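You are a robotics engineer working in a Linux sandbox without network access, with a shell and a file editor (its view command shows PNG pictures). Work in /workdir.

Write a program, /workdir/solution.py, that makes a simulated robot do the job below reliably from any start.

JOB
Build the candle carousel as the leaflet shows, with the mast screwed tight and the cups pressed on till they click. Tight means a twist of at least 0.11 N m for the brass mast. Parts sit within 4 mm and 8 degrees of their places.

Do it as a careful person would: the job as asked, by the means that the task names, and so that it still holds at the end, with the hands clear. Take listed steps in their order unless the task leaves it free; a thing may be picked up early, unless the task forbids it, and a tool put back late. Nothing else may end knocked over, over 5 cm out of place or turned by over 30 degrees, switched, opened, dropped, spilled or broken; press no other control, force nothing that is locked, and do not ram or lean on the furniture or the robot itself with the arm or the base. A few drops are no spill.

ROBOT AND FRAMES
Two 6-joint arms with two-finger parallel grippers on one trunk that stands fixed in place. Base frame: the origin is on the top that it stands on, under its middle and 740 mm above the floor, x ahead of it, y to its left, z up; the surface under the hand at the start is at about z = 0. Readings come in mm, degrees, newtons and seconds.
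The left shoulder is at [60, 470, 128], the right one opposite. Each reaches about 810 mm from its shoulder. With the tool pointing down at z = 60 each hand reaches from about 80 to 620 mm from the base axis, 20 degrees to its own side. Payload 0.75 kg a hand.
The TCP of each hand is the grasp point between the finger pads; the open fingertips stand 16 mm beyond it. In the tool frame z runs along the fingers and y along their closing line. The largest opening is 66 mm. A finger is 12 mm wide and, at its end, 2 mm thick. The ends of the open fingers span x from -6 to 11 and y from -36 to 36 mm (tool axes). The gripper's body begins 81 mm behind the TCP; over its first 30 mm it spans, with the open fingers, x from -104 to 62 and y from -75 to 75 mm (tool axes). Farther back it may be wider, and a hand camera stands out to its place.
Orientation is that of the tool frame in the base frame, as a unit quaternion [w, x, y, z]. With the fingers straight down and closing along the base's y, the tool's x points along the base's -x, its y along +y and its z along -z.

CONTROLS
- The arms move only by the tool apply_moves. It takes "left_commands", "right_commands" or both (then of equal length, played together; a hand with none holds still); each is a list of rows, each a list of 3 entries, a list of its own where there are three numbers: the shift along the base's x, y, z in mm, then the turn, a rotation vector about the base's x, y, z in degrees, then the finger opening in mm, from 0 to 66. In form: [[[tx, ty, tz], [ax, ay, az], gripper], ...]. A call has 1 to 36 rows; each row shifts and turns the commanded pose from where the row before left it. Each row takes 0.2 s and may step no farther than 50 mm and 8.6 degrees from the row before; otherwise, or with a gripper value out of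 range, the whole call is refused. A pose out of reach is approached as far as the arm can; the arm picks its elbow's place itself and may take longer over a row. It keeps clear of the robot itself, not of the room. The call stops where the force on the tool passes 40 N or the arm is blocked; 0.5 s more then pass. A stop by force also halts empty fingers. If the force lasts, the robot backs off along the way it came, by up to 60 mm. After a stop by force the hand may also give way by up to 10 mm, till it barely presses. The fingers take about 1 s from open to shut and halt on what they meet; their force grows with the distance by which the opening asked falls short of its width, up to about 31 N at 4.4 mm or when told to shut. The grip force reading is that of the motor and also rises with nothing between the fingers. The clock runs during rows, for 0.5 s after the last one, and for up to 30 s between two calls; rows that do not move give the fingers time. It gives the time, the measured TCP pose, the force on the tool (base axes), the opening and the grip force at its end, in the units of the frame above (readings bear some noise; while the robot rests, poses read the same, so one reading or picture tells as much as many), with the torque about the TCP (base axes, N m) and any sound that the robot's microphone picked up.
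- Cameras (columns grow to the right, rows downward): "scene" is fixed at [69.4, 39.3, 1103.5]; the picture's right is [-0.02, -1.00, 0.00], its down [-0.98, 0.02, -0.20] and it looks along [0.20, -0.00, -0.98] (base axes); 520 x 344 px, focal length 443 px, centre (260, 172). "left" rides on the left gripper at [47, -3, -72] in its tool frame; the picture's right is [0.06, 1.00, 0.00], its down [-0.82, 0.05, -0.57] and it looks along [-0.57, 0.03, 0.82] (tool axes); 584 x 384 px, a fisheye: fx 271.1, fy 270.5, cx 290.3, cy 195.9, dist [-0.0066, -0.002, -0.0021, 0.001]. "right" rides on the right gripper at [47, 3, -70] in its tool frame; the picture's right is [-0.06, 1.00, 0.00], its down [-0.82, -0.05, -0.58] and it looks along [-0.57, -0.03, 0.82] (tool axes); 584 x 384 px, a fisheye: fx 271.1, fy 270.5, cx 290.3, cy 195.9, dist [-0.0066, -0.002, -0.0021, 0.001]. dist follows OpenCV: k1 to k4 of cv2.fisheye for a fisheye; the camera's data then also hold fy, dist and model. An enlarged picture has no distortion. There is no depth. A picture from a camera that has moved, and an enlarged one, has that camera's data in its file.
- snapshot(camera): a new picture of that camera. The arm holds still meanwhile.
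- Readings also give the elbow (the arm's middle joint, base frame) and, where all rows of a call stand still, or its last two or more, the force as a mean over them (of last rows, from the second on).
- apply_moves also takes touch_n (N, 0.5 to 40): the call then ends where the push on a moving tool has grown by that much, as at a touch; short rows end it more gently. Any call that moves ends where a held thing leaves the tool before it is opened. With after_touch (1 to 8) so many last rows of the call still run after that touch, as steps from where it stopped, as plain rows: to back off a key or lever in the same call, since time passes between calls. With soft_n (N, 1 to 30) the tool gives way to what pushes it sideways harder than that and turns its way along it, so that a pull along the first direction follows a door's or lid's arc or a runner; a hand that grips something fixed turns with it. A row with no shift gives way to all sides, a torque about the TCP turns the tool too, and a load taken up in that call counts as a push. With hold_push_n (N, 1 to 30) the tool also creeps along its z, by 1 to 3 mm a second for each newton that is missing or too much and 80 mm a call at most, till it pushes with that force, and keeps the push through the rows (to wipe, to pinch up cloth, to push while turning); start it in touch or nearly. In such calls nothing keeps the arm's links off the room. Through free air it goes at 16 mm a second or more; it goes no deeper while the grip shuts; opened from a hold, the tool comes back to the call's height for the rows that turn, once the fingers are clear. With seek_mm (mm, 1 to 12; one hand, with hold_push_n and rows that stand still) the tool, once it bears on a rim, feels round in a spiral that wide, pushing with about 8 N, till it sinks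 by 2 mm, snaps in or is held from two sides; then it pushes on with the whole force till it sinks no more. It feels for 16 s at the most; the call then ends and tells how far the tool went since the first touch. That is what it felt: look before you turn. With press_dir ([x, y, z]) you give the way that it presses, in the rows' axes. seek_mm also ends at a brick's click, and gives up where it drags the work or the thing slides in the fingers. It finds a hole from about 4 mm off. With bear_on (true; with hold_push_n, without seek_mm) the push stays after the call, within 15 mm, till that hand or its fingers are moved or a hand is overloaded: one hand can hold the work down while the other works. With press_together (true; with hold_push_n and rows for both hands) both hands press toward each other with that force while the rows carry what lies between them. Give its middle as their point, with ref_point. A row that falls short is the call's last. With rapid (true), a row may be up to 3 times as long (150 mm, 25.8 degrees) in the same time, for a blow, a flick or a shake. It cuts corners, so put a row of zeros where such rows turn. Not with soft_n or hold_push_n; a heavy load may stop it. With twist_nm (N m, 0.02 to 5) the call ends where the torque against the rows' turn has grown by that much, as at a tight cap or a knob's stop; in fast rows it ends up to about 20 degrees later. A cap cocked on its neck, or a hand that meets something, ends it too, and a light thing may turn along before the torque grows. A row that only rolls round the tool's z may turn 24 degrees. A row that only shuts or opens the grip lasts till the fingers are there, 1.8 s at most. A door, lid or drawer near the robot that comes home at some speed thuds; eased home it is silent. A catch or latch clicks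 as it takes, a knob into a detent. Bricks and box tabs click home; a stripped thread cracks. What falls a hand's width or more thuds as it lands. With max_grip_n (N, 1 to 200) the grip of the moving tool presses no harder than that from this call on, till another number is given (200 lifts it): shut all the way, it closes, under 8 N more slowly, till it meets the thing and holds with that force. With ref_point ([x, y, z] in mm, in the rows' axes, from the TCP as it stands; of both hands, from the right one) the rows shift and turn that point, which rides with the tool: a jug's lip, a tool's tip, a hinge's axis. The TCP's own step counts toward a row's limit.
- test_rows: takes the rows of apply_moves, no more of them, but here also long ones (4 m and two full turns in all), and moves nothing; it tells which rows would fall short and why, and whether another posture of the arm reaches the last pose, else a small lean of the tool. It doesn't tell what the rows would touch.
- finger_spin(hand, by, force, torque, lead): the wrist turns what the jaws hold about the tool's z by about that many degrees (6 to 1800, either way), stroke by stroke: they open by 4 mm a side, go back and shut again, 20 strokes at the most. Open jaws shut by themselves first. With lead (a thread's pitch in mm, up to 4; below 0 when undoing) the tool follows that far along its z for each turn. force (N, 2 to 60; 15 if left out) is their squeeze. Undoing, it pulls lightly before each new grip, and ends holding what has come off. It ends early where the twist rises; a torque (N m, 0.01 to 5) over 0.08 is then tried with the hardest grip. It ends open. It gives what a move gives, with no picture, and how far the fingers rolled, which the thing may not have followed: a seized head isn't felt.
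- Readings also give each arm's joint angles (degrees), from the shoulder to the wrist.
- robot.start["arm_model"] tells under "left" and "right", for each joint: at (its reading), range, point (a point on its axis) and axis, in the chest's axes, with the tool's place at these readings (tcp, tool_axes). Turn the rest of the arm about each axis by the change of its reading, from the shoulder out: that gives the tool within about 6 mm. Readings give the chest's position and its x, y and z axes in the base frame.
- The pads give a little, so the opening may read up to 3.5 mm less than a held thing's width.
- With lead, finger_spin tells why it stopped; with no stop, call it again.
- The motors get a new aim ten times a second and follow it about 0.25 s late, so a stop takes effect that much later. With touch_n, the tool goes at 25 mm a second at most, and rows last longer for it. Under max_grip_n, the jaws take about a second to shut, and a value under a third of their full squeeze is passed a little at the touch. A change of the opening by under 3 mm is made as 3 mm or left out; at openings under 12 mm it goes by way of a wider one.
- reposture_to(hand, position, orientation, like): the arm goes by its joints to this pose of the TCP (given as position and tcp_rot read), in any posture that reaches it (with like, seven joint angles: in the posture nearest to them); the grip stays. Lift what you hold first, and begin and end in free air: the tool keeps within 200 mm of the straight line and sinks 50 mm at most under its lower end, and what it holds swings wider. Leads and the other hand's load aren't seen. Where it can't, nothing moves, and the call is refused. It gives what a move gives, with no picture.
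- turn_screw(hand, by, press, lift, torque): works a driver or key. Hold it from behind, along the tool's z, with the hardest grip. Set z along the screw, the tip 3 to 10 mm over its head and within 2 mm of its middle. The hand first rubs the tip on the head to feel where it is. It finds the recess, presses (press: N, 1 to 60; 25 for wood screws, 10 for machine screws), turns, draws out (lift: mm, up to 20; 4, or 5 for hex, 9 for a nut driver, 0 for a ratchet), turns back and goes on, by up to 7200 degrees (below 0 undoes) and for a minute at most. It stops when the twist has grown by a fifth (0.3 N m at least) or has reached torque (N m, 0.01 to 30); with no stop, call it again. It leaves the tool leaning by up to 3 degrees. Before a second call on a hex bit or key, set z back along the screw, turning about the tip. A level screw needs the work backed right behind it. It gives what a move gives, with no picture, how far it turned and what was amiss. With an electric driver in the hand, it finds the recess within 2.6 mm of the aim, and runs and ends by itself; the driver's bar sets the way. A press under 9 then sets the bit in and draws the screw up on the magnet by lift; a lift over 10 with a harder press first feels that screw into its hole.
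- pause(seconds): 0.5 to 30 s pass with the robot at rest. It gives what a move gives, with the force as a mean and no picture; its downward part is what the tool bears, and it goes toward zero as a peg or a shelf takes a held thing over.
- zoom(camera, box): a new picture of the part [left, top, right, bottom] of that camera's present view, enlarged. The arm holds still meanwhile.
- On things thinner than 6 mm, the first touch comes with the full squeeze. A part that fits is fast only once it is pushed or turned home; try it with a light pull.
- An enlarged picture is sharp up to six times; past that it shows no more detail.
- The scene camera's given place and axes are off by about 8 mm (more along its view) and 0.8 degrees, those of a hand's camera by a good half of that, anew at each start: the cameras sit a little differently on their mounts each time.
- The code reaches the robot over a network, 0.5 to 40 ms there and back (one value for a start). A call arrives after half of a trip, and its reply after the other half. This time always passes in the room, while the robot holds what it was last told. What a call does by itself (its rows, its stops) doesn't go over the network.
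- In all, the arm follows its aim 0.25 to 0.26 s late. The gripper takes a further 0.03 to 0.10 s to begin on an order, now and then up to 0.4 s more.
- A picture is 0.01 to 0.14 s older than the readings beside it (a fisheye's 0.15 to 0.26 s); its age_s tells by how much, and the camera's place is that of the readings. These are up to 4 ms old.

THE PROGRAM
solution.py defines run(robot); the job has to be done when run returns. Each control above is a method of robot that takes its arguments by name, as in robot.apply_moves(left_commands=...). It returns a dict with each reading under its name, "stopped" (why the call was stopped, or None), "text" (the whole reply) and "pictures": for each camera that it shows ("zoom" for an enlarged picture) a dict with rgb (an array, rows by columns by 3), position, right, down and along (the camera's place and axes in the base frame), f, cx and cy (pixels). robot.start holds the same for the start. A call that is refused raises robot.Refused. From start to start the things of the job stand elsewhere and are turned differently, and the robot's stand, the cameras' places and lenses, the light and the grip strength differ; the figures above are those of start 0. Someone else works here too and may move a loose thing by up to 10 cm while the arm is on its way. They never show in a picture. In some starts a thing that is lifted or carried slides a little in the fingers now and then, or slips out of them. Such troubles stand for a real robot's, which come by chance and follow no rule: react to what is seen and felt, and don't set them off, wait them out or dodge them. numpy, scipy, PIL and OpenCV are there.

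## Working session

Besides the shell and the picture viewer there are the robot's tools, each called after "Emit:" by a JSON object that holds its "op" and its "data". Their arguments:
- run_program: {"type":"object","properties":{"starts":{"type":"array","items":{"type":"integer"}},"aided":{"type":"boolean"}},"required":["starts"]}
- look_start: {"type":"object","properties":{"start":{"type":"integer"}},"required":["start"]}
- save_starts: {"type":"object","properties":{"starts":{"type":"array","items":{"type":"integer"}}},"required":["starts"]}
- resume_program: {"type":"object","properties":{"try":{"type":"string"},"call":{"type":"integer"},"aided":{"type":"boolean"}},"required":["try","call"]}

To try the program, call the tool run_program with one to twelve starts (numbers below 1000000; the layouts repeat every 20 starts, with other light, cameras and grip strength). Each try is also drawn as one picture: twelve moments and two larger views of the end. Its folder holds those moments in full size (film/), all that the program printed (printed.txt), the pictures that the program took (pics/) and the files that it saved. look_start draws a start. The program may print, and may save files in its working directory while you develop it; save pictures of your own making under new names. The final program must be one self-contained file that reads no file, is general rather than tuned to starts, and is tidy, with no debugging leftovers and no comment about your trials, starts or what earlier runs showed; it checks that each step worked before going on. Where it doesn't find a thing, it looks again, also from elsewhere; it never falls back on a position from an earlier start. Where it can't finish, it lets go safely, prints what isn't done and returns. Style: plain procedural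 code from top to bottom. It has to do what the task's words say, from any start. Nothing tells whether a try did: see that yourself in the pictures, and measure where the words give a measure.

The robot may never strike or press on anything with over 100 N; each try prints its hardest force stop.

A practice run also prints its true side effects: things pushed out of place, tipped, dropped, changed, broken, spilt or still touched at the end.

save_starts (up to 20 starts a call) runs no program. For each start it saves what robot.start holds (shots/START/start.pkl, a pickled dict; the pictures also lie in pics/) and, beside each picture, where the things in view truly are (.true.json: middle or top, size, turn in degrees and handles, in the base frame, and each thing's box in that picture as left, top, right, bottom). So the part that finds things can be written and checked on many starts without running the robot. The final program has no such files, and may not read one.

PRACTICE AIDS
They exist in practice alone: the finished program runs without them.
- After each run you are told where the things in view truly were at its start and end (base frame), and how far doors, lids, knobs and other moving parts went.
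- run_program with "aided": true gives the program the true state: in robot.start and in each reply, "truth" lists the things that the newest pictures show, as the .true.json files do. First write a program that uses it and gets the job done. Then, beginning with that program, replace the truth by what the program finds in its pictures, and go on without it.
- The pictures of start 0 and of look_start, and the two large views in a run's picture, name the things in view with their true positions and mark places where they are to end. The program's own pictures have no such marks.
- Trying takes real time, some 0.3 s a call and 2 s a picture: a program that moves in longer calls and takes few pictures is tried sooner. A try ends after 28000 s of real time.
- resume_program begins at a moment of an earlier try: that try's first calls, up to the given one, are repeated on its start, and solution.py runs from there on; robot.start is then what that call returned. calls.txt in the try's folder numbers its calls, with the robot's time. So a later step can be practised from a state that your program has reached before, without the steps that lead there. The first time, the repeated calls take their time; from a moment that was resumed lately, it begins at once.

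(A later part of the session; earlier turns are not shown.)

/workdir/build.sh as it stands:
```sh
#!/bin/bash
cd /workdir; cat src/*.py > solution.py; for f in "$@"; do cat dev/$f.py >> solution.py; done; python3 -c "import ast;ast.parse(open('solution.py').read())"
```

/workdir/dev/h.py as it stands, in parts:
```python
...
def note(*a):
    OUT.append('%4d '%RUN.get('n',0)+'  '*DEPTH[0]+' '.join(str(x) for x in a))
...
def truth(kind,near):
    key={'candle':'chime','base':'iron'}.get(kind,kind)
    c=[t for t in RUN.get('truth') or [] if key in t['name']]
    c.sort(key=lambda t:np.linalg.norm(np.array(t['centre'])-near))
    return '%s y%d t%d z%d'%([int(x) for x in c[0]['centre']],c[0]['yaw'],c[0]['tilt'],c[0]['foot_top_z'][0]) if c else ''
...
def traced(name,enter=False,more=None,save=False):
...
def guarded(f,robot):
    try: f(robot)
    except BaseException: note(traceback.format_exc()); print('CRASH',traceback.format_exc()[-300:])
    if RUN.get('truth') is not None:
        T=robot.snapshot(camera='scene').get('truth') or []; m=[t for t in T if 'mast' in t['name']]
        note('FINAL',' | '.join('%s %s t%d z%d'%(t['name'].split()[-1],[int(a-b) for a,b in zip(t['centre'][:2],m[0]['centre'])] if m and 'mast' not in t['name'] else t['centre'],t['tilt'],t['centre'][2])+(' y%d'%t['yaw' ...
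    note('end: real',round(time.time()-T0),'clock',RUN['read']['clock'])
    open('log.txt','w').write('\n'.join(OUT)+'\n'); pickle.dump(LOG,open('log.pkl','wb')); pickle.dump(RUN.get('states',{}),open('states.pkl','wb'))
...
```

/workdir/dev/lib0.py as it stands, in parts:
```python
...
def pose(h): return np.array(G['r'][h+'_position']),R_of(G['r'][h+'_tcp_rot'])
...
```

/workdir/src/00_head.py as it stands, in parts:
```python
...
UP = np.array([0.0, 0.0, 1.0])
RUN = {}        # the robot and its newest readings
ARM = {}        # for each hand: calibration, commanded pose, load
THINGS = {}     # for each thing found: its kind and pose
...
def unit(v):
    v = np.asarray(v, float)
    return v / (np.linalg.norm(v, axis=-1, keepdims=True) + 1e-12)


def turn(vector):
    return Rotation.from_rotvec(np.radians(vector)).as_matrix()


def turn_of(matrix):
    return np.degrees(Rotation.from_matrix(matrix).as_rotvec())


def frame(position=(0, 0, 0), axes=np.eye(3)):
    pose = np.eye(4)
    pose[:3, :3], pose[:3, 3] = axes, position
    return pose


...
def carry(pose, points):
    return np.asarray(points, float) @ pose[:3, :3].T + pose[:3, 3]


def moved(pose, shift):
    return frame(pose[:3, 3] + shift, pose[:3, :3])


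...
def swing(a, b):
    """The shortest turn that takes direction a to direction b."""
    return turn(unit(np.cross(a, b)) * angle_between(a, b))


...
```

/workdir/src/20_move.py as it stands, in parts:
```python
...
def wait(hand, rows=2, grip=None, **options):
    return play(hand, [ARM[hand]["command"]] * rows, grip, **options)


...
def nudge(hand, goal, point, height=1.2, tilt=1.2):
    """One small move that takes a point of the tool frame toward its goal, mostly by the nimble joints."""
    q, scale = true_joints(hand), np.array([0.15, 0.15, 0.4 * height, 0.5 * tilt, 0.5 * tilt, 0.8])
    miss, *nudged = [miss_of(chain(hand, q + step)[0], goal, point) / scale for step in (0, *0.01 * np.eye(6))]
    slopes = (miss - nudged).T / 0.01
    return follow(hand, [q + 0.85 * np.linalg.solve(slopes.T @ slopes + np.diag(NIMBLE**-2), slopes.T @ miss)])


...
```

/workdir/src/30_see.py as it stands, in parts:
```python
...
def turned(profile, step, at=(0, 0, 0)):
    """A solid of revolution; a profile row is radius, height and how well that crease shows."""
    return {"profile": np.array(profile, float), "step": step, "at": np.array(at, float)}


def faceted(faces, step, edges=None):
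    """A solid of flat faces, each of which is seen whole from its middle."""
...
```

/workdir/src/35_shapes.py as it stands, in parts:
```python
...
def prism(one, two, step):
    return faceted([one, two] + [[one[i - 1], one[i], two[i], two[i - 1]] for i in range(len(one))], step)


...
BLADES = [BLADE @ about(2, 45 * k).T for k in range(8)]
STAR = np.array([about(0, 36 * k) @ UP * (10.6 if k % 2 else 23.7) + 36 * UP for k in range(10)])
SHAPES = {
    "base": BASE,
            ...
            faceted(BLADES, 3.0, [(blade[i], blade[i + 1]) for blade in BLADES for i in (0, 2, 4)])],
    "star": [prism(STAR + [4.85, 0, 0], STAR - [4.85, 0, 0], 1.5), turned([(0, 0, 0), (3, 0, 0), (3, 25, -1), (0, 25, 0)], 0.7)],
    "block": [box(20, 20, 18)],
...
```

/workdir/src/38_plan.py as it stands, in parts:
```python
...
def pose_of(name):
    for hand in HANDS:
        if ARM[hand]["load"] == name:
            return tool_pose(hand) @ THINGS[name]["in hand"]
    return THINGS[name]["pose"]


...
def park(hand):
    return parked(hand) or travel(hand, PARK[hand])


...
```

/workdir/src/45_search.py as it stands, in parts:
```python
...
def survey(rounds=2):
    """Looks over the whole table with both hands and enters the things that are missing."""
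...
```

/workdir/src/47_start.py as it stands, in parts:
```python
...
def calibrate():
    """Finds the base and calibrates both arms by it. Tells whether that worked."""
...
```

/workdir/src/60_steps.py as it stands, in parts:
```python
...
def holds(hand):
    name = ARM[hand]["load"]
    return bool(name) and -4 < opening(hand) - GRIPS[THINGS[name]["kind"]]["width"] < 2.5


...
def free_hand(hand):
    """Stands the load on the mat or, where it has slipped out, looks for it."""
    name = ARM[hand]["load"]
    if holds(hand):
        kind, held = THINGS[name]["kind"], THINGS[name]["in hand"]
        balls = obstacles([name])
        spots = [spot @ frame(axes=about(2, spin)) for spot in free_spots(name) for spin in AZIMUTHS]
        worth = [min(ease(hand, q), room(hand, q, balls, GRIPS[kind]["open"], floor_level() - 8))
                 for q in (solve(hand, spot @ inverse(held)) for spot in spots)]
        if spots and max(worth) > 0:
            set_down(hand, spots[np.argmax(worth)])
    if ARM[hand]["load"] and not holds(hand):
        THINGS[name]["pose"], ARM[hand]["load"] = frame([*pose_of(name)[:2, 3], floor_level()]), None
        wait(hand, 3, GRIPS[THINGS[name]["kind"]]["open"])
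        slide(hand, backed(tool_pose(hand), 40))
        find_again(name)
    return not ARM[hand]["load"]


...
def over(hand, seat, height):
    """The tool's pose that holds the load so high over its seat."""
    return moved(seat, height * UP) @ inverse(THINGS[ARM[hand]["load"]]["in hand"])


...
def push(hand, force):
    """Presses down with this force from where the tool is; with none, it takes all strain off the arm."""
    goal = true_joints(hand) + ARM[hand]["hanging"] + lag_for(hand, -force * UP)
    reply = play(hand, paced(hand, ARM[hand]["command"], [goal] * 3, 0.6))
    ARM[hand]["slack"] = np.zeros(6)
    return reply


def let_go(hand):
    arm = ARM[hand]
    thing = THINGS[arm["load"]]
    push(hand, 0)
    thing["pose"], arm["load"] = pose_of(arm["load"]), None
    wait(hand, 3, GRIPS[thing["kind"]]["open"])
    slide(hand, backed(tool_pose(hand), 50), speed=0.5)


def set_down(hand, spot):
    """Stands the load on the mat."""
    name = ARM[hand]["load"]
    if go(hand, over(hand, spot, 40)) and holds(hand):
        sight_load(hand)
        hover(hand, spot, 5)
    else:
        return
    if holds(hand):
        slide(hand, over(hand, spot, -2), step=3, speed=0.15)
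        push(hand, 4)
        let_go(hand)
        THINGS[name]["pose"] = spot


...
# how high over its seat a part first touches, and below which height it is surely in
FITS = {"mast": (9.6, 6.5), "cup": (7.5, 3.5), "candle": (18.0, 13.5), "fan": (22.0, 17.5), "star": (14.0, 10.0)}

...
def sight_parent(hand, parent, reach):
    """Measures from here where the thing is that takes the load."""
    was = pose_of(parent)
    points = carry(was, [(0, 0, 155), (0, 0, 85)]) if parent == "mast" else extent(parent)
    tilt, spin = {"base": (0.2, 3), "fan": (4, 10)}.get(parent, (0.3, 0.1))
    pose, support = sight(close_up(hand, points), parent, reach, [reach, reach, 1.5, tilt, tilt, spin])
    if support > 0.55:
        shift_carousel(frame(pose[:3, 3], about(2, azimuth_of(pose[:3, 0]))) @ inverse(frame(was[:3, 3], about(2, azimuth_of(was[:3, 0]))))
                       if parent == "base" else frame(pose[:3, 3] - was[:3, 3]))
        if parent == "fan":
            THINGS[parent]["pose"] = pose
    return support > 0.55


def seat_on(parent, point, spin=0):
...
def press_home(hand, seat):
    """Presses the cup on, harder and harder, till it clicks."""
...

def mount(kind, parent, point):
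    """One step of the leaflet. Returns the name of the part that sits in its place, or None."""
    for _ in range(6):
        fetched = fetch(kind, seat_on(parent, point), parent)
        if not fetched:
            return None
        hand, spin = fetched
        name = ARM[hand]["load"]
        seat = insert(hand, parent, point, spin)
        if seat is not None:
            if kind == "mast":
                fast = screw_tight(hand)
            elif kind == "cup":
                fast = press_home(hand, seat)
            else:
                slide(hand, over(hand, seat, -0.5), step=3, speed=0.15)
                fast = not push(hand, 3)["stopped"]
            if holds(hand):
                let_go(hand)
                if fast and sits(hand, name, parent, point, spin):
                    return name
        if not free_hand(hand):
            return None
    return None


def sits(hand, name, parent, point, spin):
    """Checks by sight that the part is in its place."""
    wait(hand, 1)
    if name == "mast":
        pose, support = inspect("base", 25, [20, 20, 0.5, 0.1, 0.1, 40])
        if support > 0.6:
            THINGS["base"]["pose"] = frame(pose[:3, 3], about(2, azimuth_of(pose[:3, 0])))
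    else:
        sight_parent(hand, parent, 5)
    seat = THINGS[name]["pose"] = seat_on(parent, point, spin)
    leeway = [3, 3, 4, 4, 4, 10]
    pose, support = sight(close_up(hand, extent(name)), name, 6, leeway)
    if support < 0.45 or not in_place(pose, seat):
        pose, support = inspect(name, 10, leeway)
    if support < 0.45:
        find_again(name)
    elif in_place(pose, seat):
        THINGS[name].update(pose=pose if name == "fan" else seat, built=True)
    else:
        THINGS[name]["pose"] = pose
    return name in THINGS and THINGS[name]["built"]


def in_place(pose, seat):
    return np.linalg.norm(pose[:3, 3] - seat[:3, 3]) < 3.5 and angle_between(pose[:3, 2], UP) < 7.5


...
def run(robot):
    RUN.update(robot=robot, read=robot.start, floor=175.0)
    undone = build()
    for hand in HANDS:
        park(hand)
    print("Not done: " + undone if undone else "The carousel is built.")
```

```bash
cd /workdir; cat > dev/ed.py <<'E'
def sub(f,a,b):
    f='/workdir/src/'+f; s=open(f).read(); assert s.count(a)==1,(f,a,s.count(a)); open(f,'w').write(s.replace(a,b))
E
cd dev; python3 - <<'E'
from ed import sub
sub('35_shapes.py','''(10.6 if k % 2 else 23.7) + 36 * UP for k in range(10)])
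''','''(10.9 if k % 2 else 23.7) + 36 * UP for k in range(10)])
STAR_FACES = [STAR + [4.85, 0, 0], STAR - [4.85, 0, 0]]
''')
sub('35_shapes.py','''    "star": [prism(STAR + [4.85, 0, 0], STAR - [4.85, 0, 0], 1.5), turned([(0, 0, 0), (3, 0, 0), (3, 25, -1), (0, 25, 0)], 0.7)],''',
'''    "star": [prism(*STAR_FACES, 3.0), faceted(STAR_FACES, 0.33, list(zip(*STAR_FACES))[::2]),
             turned([(0, 0, 0), (3, 0, 0), (3, 25, -1), (0, 25, 0)], 0.7)],''')
sub('60_steps.py','"star": (14.0, 10.0)}','''"star": (14.0, 12.0)}
HUB_PLAY = 2.6  # how far the fan wheel tilts freely on the needle; more than that shoves its hub off centre''')
sub('60_steps.py','''        if parent == "fan":
            THINGS[parent]["pose"] = pose
''','''        if parent == "fan":
            free = np.degrees(pose[:2, 2]) - RUN["shoved"]
            RUN["shoved"] += unit(free) * max(np.linalg.norm(free) - HUB_PLAY, 0)
            THINGS[parent]["pose"] = pose
''')
sub('60_steps.py','RUN.update(robot=robot, read=robot.start, floor=175.0)','RUN.update(robot=robot, read=robot.start, floor=175.0, shoved=np.zeros(2))')
sub('60_steps.py','''def mount(kind, parent, point):
    """One step of the leaflet. Returns the name of the part that sits in its place, or None."""
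    for _ in range(6):''','''def centre_hub(hand, seat):
    """With the star's pin part way in, shoves the hub back to the needle's middle, where the wheel bears the star level."""
    offset = np.zeros(3)
    for _ in range(14):
        wait(hand, 1)
        if not holds(hand) or not sight_parent(hand, "fan", 4):
            return
        fan, pin = pose_of("fan"), pose_of("star")[:3, 3]
        centred, entered = np.linalg.norm(RUN["shoved"]) < 0.6, pin[2] - carry(fan, 26 * UP)[2] < 11.5
        if centred and entered:
            return
        if entered:
            offset[:2] = (pin - seat[:3, 3])[:2] - 0.3 * (HUB_PLAY * unit(RUN["shoved"]) + np.degrees(fan[:2, 2]))
        offset = unit(offset) * min(np.linalg.norm(offset), 2.5 if entered else 1.0)
        nudge(hand, over(hand, moved(seat, offset), 8.5), THINGS["star"]["in hand"][:3, 3])


def mount(kind, parent, point):
    """One step of the leaflet. Returns the name of the part that sits in its place, or None."""
    for _ in range(12 if kind == "star" else 6):''')
sub('60_steps.py','''                fast = press_home(hand, seat)
            else:''','''                fast = press_home(hand, seat)
            elif kind == "star":
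                fast = not centre_hub(hand, seat)
            else:''')
sub('60_steps.py','''            if holds(hand):
                let_go(hand)
                if fast''','''            if holds(hand):
                if kind != "star":
                    push(hand, 0)
                let_go(hand)
                if fast''')
sub('60_steps.py','''    thing = THINGS[arm["load"]]
    push(hand, 0)
''','''    thing = THINGS[arm["load"]]
''')
sub('60_steps.py','''        push(hand, 4)
''','''        push(hand, 4)
        push(hand, 0)
''')
sub('60_steps.py','''    leeway = [3, 3, 4, 4, 4, 10]
''','''    leeway, tilt = [3, 3, 4, 4, 4, 10], turn_of(swing(UP, pose_of(parent)[:3, 2]))
    level = name != "star" or np.linalg.norm(tilt) < 2
    if not level:
        THINGS[name]["pose"] = frame(seat[:3, 3], turn(2 * tilt) @ seat[:3, :3])
        RUN["shoved"] = unit(pose_of(parent)[:2, 2]) * max(np.linalg.norm(tilt) - HUB_PLAY, 1.2)
''')
sub('60_steps.py','''    if support < 0.45 or not in_place(pose, seat):
        pose''','''    if support < 0.45 or level and not in_place(pose, seat):
        pose''')
sub('60_steps.py','''    elif in_place(pose, seat):
        THINGS''','''    elif level and in_place(pose, seat):
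        THINGS''')
E
cd ..; cat > dev/e7.py <<'E'

def m_sp(r,pre,hand,parent,reach):
    if r is None or parent!='fan': return None
    fan=pose_of('fan'); s='EXP fan %s E %s'%(np.degrees(fan[:2,2]),RUN['shoved'])
    if ARM[hand]['load']=='star':
        st=pose_of('star'); s+=' pin %s star %s'%(st[:3,3]-carry(fan,11*UP)-15*UP,np.degrees(st[:2,2]))
    return s+' '+truth('wheel',0)[-8:]+truth('star',0)[-8:]
traced('sight_parent',more=m_sp); traced('centre_hub',True)
def exp(robot):
    RUN.update(robot=robot, read=robot.start, floor=175.0, shoved=np.zeros(2))
    calibrate(); survey()
    mount('mast','base',14.4*UP); mount('fan','mast',128*UP)
    n0=RUN['n']
    while RUN['n']<n0+450:
        r=mount('star','fan',26*UP); note('EXP done',r,truth('wheel',0)[-8:]+truth('star',0)[-8:])
        if not r: break
        THINGS['star']['built']=False
    park('left'); park('right')
def run(robot):
    RUN['truth']=robot.start.get('truth'); guarded(exp,robot)
E
./build.sh h e7
```

```text
(no output)
```

Emit:
{"op": "run_program", "data": {"starts": [22,23,26,27,28,30,34,37], "aided": true}}

```text
start 22: the program ran to its end; ended at 741 s after 709 calls; force stops 0; side effects: none; picture: runs/033_start22/film.png
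truly, at the start (base frame, mm): chime candle middle [425.0, -90.0, 53.0], turned -90.0 degrees; chime candle middle [425.0, -140.0, 53.0], turned -90.0 degrees; chime candle middle [425.0, -190.0, 53.0], turned -90.0 degrees; brass fan wheel middle [430.0, 372.0, 29.0], turned 83.0 degrees; red star middle [265.0, 300.0, 43.0], turned -90.0 degrees; brass mast middle [295.0, 195.0, 84.0], turned -90.0 degrees; brass candle cup middle [383.0, 188.0, 24.0], turned 155.0 degrees; brass candle cup middle [195.0, 40.0, 24.0], turned -4.0 degrees; brass candle cup middle [234.0, -254.0, 24.0], turned 171.0 degrees; red iron base middle [355.0, 60.0, 21.0], turned -90.0 degrees; green work board middle [445.0, 60.0, 18.0], turned -90.0 degrees; leaflet middle [599.0, 60.0, 142.0], turned -90.0 degrees
truly, at the end (base frame, mm): chime candle middle [425.0, -90.0, 53.0], turned -90.0 degrees; chime candle middle [425.0, -140.0, 53.0], turned -90.0 degrees; chime candle middle [425.0, -190.0, 53.0], turned -90.0 degrees; brass fan wheel middle [355.0, 60.0, 171.0], turned 85.0 degrees; red star middle [353.0, 62.0, 207.0], turned -86.0 degrees; brass mast middle [355.0, 60.0, 98.0], turned -82.0 degrees; brass candle cup middle [383.0, 188.0, 24.0], turned 155.0 degrees; brass candle cup middle [195.0, 40.0, 24.0], turned -4.0 degrees; brass candle cup middle [234.0, -254.0, 24.0], turned 171.0 degrees; red iron base middle [355.0, 60.0, 21.0], turned -90.0 degrees; soap bar middle [310.0, -685.0, 9.0], turned -2.0 degrees

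start 23: the program ran to its end; ended at 658 s after 701 calls; force stops 0; side effects: none; picture: runs/033_start23/film.png
truly, at the start (base frame, mm): chime candle middle [425.0, -140.0, 53.0], turned -90.0 degrees; chime candle middle [425.0, -190.0, 53.0], turned -90.0 degrees; chime candle middle [425.0, -240.0, 53.0], turned -90.0 degrees; brass fan wheel middle [430.0, 313.0, 29.0], turned -178.0 degrees; red star middle [265.0, 250.0, 43.0], turned -90.0 degrees; brass mast middle [295.0, 145.0, 84.0], turned -90.0 degrees; brass candle cup middle [452.0, -295.0, 24.0], turned -97.0 degrees; brass candle cup middle [238.0, 45.0, 24.0], turned 73.0 degrees; brass candle cup middle [350.0, -107.0, 24.0], turned 164.0 degrees; red iron base middle [355.0, 10.0, 21.0], turned -90.0 degrees; green work board middle [445.0, 10.0, 18.0], turned -90.0 degrees; leaflet middle [599.0, 10.0, 142.0], turned -90.0 degrees
truly, at the end (base frame, mm): chime candle middle [425.0, -140.0, 53.0], turned -90.0 degrees; chime candle middle [425.0, -190.0, 53.0], turned -90.0 degrees; chime candle middle [425.0, -240.0, 53.0], turned -90.0 degrees; brass fan wheel middle [355.0, 10.0, 171.0], turned 176.0 degrees; red star middle [353.0, 11.0, 207.0], turned -90.0 degrees; brass mast middle [355.0, 10.0, 98.0], turned -80.0 degrees; brass candle cup middle [452.0, -295.0, 24.0], turned -97.0 degrees; brass candle cup middle [238.0, 45.0, 24.0], turned 73.0 degrees; brass candle cup middle [350.0, -107.0, 24.0], turned 164.0 degrees

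start 26: the program ran to its end; ended at 756 s after 730 calls; force stops 0; side effects: none; picture: runs/033_start26/film.png
truly, at the start (base frame, mm): chime candle middle [425.0, -140.0, 53.0], turned -90.0 degrees; chime candle middle [425.0, -190.0, 53.0], turned -90.0 degrees; chime candle middle [425.0, -240.0, 53.0], turned -90.0 degrees; brass fan wheel middle [410.0, 292.0, 29.0], turned -76.0 degrees; red star middle [265.0, 250.0, 43.0], turned -90.0 degrees; brass mast middle [295.0, 145.0, 84.0], turned -90.0 degrees; brass candle cup middle [433.0, 131.0, 24.0], turned -127.0 degrees; brass candle cup middle [340.0, -193.0, 24.0], turned 28.0 degrees; brass candle cup middle [267.0, -175.0, 24.0], turned 135.0 degrees; red iron base middle [355.0, 10.0, 21.0], turned -90.0 degrees; green work board middle [445.0, 10.0, 18.0], turned -90.0 degrees; leaflet middle [599.0, 10.0, 142.0], turned -90.0 degrees
truly, at the end (base frame, mm): chime candle middle [425.0, -140.0, 53.0], turned -90.0 degrees; chime candle middle [425.0, -190.0, 53.0], turned -90.0 degrees; chime candle middle [425.0, -240.0, 53.0], turned -90.0 degrees; brass fan wheel middle [355.0, 10.0, 171.0], turned -90.0 degrees; red star middle [352.0, 10.0, 207.0], turned -90.0 degrees; brass mast middle [355.0, 10.0, 98.0], turned -84.0 degrees; brass candle cup middle [433.0, 131.0, 24.0], turned -127.0 degrees; brass candle cup middle [340.0, -193.0, 24.0], turned 28.0 degrees; brass candle cup middle [267.0, -175.0, 24.0], turned 135.0 degrees

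start 27: the program ran to its end; ended at 842 s after 810 calls; force stops 0; side effects: none; picture: runs/033_start27/film.png
truly, at the start (base frame, mm): chime candle middle [425.0, -140.0, 53.0], turned -90.0 degrees; chime candle middle [425.0, -190.0, 53.0], turned -90.0 degrees; chime candle middle [425.0, -240.0, 53.0], turned -90.0 degrees; brass fan wheel middle [419.0, 341.0, 29.0], turned 121.0 degrees; red star middle [265.0, 250.0, 43.0], turned -90.0 degrees; brass mast middle [295.0, 145.0, 84.0], turned -90.0 degrees; brass candle cup middle [169.0, -230.0, 15.0], turned -19.0 degrees; brass candle cup middle [219.0, -132.0, 24.0], turned -142.0 degrees; brass candle cup middle [287.0, -100.0, 24.0], turned -175.0 degrees; red iron base middle [355.0, 10.0, 21.0], turned -90.0 degrees; green work board middle [445.0, 10.0, 18.0], turned -90.0 degrees; leaflet middle [599.0, 10.0, 142.0], turned -90.0 degrees
truly, at the end (base frame, mm): chime candle middle [425.0, -140.0, 53.0], turned -90.0 degrees; chime candle middle [425.0, -190.0, 53.0], turned -90.0 degrees; chime candle middle [425.0, -240.0, 53.0], turned -90.0 degrees; brass fan wheel middle [355.0, 10.0, 171.0], turned 44.0 degrees; red star middle [353.0, 12.0, 207.0], turned -90.0 degrees; brass mast middle [355.0, 10.0, 98.0], turned -86.0 degrees; brass candle cup middle [169.0, -230.0, 15.0], turned -19.0 degrees; brass candle cup middle [219.0, -132.0, 24.0], turned -142.0 degrees; brass candle cup middle [287.0, -100.0, 24.0], turned -175.0 degrees

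start 28: the program ran to its end; ended at 754 s after 723 calls; force stops 0; side effects: none; picture: runs/033_start28/film.png
truly, at the start (base frame, mm): chime candle middle [425.0, -90.0, 53.0], turned -90.0 degrees; chime candle middle [425.0, -140.0, 53.0], turned -90.0 degrees; chime candle middle [425.0, -190.0, 53.0], turned -90.0 degrees; brass fan wheel middle [173.0, 312.0, 23.0], turned 78.0 degrees; red star middle [265.0, 300.0, 43.0], turned -90.0 degrees; brass mast middle [295.0, 195.0, 84.0], turned -90.0 degrees; brass candle cup middle [360.0, -131.0, 24.0], turned 127.0 degrees; brass candle cup middle [176.0, 18.0, 20.0], turned 94.0 degrees; brass candle cup middle [318.0, -249.0, 24.0], turned -116.0 degrees; red iron base middle [355.0, 60.0, 21.0], turned -90.0 degrees; green work board middle [445.0, 60.0, 18.0], turned -90.0 degrees; leaflet middle [599.0, 60.0, 142.0], turned -90.0 degrees
truly, at the end (base frame, mm): chime candle middle [425.0, -90.0, 53.0], turned -90.0 degrees; chime candle middle [425.0, -140.0, 53.0], turned -90.0 degrees; chime candle middle [425.0, -190.0, 53.0], turned -90.0 degrees; brass fan wheel middle [355.0, 60.0, 171.0], turned 45.0 degrees; red star middle [353.0, 59.0, 207.0], turned -90.0 degrees; brass mast middle [355.0, 60.0, 98.0], turned -102.0 degrees; brass candle cup middle [360.0, -131.0, 24.0], turned 127.0 degrees; brass candle cup middle [175.0, 18.0, 20.0], turned 93.0 degrees; brass candle cup middle [318.0, -249.0, 24.0], turned -116.0 degrees; red iron base middle [355.0, 60.0, 21.0], turned -90.0 degrees; soap bar middle [310.0, -685.0, 9.0], turned -2.0 degrees

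start 30: the program ran to its end; ended at 767 s after 821 calls; force stops 0; side effects: none; picture: runs/033_start30/film.png
truly, at the start (base frame, mm): chime candle middle [425.0, -90.0, 53.0], turned -90.0 degrees; chime candle middle [425.0, -140.0, 53.0], turned -90.0 degrees; chime candle middle [425.0, -190.0, 53.0], turned -90.0 degrees; brass fan wheel middle [460.0, 363.0, 29.0], turned 94.0 degrees; red star middle [265.0, 300.0, 43.0], turned -90.0 degrees; brass mast middle [295.0, 195.0, 84.0], turned -90.0 degrees; brass candle cup middle [220.0, 30.0, 24.0], turned 176.0 degrees; brass candle cup middle [466.0, -29.0, 24.0], turned 172.0 degrees; brass candle cup middle [203.0, -271.0, 24.0], turned -127.0 degrees; red iron base middle [355.0, 60.0, 21.0], turned -90.0 degrees; green work board middle [445.0, 60.0, 18.0], turned -90.0 degrees; leaflet middle [599.0, 60.0, 142.0], turned -90.0 degrees
truly, at the end (base frame, mm): chime candle middle [425.0, -90.0, 53.0], turned -90.0 degrees; chime candle middle [425.0, -140.0, 53.0], turned -90.0 degrees; chime candle middle [425.0, -190.0, 53.0], turned -90.0 degrees; brass fan wheel middle [348.0, 58.0, 171.0], turned 75.0 degrees; red star middle [350.0, 57.0, 207.0], turned -95.0 degrees; brass mast middle [348.0, 58.0, 98.0], turned -91.0 degrees; brass candle cup middle [220.0, 30.0, 24.0], turned 176.0 degrees; brass candle cup middle [466.0, -29.0, 24.0], turned 172.0 degrees; brass candle cup middle [203.0, -271.0, 24.0], turned -127.0 degrees; red iron base middle [348.0, 58.0, 21.0], turned -96.0 degrees; soap bar middle [310.0, -685.0, 9.0], turned -2.0 degrees

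start 34: the program ran to its end; ended at 679 s after 744 calls; force stops 0; side effects: none; picture: runs/033_start34/film.png
truly, at the start (base frame, mm): chime candle middle [425.0, -90.0, 53.0], turned -90.0 degrees; chime candle middle [425.0, -140.0, 53.0], turned -90.0 degrees; chime candle middle [425.0, -190.0, 53.0], turned -90.0 degrees; brass fan wheel middle [458.0, 361.0, 29.0], turned -165.0 degrees; red star middle [265.0, 300.0, 43.0], turned -90.0 degrees; brass mast middle [295.0, 195.0, 84.0], turned -90.0 degrees; brass candle cup middle [323.0, -288.0, 24.0], turned -144.0 degrees; brass candle cup middle [382.0, -99.0, 24.0], turned -106.0 degrees; brass candle cup middle [170.0, -78.0, 19.0], turned -42.0 degrees; red iron base middle [355.0, 60.0, 21.0], turned -90.0 degrees; green work board middle [445.0, 60.0, 18.0], turned -90.0 degrees; leaflet middle [599.0, 60.0, 142.0], turned -90.0 degrees
truly, at the end (base frame, mm): chime candle middle [425.0, -90.0, 53.0], turned -90.0 degrees; chime candle middle [425.0, -140.0, 53.0], turned -90.0 degrees; chime candle middle [425.0, -190.0, 53.0], turned -90.0 degrees; brass fan wheel middle [350.0, 59.0, 171.0], turned 177.0 degrees; red star middle [350.0, 59.0, 207.0], turned -94.0 degrees; brass mast middle [350.0, 59.0, 98.0], turned -87.0 degrees; brass candle cup middle [323.0, -288.0, 24.0], turned -144.0 degrees; brass candle cup middle [382.0, -99.0, 24.0], turned -106.0 degrees; brass candle cup middle [169.0, -78.0, 19.0], turned -42.0 degrees; red iron base middle [350.0, 59.0, 21.0], turned -94.0 degrees; soap bar middle [310.0, -685.0, 9.0], turned -2.0 degrees

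start 37: the program ran to its end; ended at 712 s after 757 calls; force stops 0; side effects: none; picture: runs/033_start37/film.png
truly, at the start (base frame, mm): chime candle middle [375.0, -140.0, 53.0], turned -90.0 degrees; chime candle middle [375.0, -190.0, 53.0], turned -90.0 degrees; chime candle middle [375.0, -240.0, 53.0], turned -90.0 degrees; brass fan wheel middle [363.0, 343.0, 29.0], turned 30.0 degrees; red star middle [215.0, 250.0, 43.0], turned -90.0 degrees; brass mast middle [245.0, 145.0, 84.0], turned -90.0 degrees; brass candle cup middle [356.0, 142.0, 24.0], turned 60.0 degrees; brass candle cup middle [300.0, -222.0, 24.0], turned -43.0 degrees; brass candle cup middle [274.0, -290.0, 24.0], turned -156.0 degrees; red iron base middle [305.0, 10.0, 21.0], turned -90.0 degrees; green work board middle [395.0, 10.0, 18.0], turned -90.0 degrees; leaflet middle [549.0, 10.0, 142.0], turned -90.0 degrees
truly, at the end (base frame, mm): chime candle middle [375.0, -140.0, 53.0], turned -90.0 degrees; chime candle middle [375.0, -190.0, 53.0], turned -90.0 degrees; chime candle middle [375.0, -240.0, 53.0], turned -90.0 degrees; brass fan wheel middle [304.0, 10.0, 171.0], turned 1.0 degrees; red star middle [307.0, 10.0, 207.0], turned 90.0 degrees; brass mast middle [304.0, 10.0, 98.0], turned -84.0 degrees; brass candle cup middle [356.0, 142.0, 24.0], turned 59.0 degrees; brass candle cup middle [300.0, -222.0, 24.0], turned -43.0 degrees; brass candle cup middle [274.0, -290.0, 24.0], turned -156.0 degrees
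```

```bash
cd /workdir; for s in 22 23 26 27 28 30 34 37; do echo "== $s: $(awk '/> mount \(star/{f=1} f&&/< sits/{printf "%s ", substr($4,1,1)} /EXP done/{printf "(%s) ", $0~/None/?"None":$(NF-1)}' runs/033_start$s/log.txt)"; done; python3 dev/sum.py 33 | cut -c1-140 | grep -v "sits False" | head -60
```

```text
== 22: T (t6) T (t4) F T (t7) F T (t0) T (t0) T (t7) 
== 23: T (t0) F T (t0) T (t0) F F F T (t6) 
== 26: F T (t8) F T (t0) T (t0) T (t5) T (t6) F F T (t7) 
== 27: T (t5) T (t7) F T (t5) T (t0) T (t5) T (t0) F F T (t6) 
== 28: F F F T (t7) F F F F T (t5) 
== 30: F T (t1) T (t6) T (t7) F T (t7) F F T (t6) F F T (t7) 
== 34: F T (t2) T (t8) T (t7) T (t3) T (t5) T (t0) F T (t1) 
== 37: T (t5) T (t0) T (t4) T (t6) T (t6) T (t6) F T (t6) F T (t7) 
== 033_start22  708 end: real 1157 clock 741.2
   189 !! apply_moves ['stopped in row 5 (left hand): the held thing left the tool']
   189 < pick False
   191 > find_again (fan)
   FINAL 11 candle [70, -150] t0 z53 | candle [70, -200] t0 z53 | candle [70, -250] t0 z53 | wheel [0, 0] t0 z171 | star [-2, 2] t7 z207 y-8
== 033_start23  700 end: real 1042 clock 658.0
   FINAL 9 candle [70, -150] t0 z53 | candle [70, -200] t0 z53 | candle [70, -250] t0 z53 | wheel [0, 0] t0 z171 | star [-2, 1] t6 z207 y-90
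== 033_start26  729 end: real 1170 clock 755.9
   616 sight_load #176 0.75 d[ 0. -0.2 -6.3] turn 1.0 tilt 0.9 open 9.0 [354, 10, 246] y-90 t1 z216
   682 sight_load #198 0.76 d[-0.5 -1.2 -5.5] turn 1.9 tilt 11.1 open 9.0 [360, 16, 247] y-90 t11 z213
   FINAL 9 candle [70, -150] t0 z53 | candle [70, -200] t0 z53 | candle [70, -250] t0 z53 | wheel [0, 0] t1 z171 | star [-3, 0] t7 z207 y-90
== 033_start27  809 end: real 1394 clock 841.6
   FINAL 9 candle [70, -150] t0 z53 | candle [70, -200] t0 z53 | candle [70, -250] t0 z53 | wheel [0, 0] t0 z171 | star [-2, 2] t6 z207 y-90
== 033_start28  722 end: real 1195 clock 754.2
   219 sight #53 mast 0.67 d[-8.2 4.3 -0.2] tilt 0.1 at [347.1 59.2 24.6] [355, 60, 98] y-102 t0 z23
   458 sight #133 star 0.57 d[-0.1 11.6 -3. ] tilt 2.8 at [354.7 63.5 179.4] [355, 63, 207] y-90 t7 z175
   468 sight_load #136 0.81 d[-0.4 -5.8 -3.3] turn 6.3 tilt 6.1 open 8.8 [355, 63, 208] y-87 t6 z175
   FINAL 11 candle [70, -150] t0 z53 | candle [70, -200] t0 z53 | candle [70, -250] t0 z53 | wheel [0, 0] t0 z171 | star [-2, -1] t5 z207 y-
== 033_start30  820 end: real 1213 clock 767.3
   183 sight #45 fan 0.33 d[-9.9 1.6 -6.2] tilt 16.6 at [450.7 364.9 2.4] [405, 368, 29] y94 t0 z9
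   184 > find_again (fan)
   187 sight #46 fan 0.47 d[-52.5 -2.6 -5.1] tilt 4.9 at [408.2 360.7 3.6] [405, 368, 29] y94 t0 z9
   190 sight #47 fan 0.20 d[-17.6 -36.7 -0.1] tilt 15.0 at [443. 326.6 8.5] [405, 368, 29] y94 t0 z9
   206 < pick False
   FINAL 11 candle [77, -148] t0 z53 | candle [77, -198] t0 z53 | candle [77, -248] t0 z53 | wheel [0, 0] t0 z171 | star [2, -1] t7 z207 y-9
== 033_start34  743 end: real 1057 clock 679.2
   90 > insert (left base [ 0. 0. 14.4] 0) hovers 2 
   387 > insert (left fan [ 0. 0. 26.] 0) hovers 2 
   FINAL 11 candle [75, -149] t0 z53 | candle [75, -199] t0 z53 | candle [75, -249] t0 z53 | wheel [0, 0] t0 z171 | star [0, 0] t1 z207 y-94
== 033_start37  756 end: real 1090 clock 712.4
   349 sight #93 star 0.67 d[-0.8 6.4 -9.1] tilt 5.5 at [306.7 17.5 177.2] [305, 12, 207] y90 t4 z176
   354 sight #94 star 0.52 d[-2.4 1.5 0.9] tilt 5.4 at [304.3 19. 178. ] [305, 12, 207] y90 t4 z176
   358 sight_load #96 0.75 d[ 1.1 -10.7 -0.5] turn 8.1 tilt 2.9 open 8.9 [306, 12, 208] y92 t3 z176
   475 sight #137 star 0.71 d[ 5.1 -8.4 -1. ] tilt 5.7 at [309.7 1.3 177. ] [306, 12, 207] y91 t6 z175
   484 sight #138 star 0.38 d[0.9 4.3 5.8] tilt 7.1 at [310.6 5.6 182.8] [306, 12, 207] y91 t6 z175
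   485 > find_again (star)
   488 < pick False
   FINAL 9 candle [71, -150] t0 z53 | candle [71, -200] t0 z53 | candle [71, -250] t0 z53 | wheel [0, 0] t1 z171 | star [3, 0] t7 z207 y90 |
```

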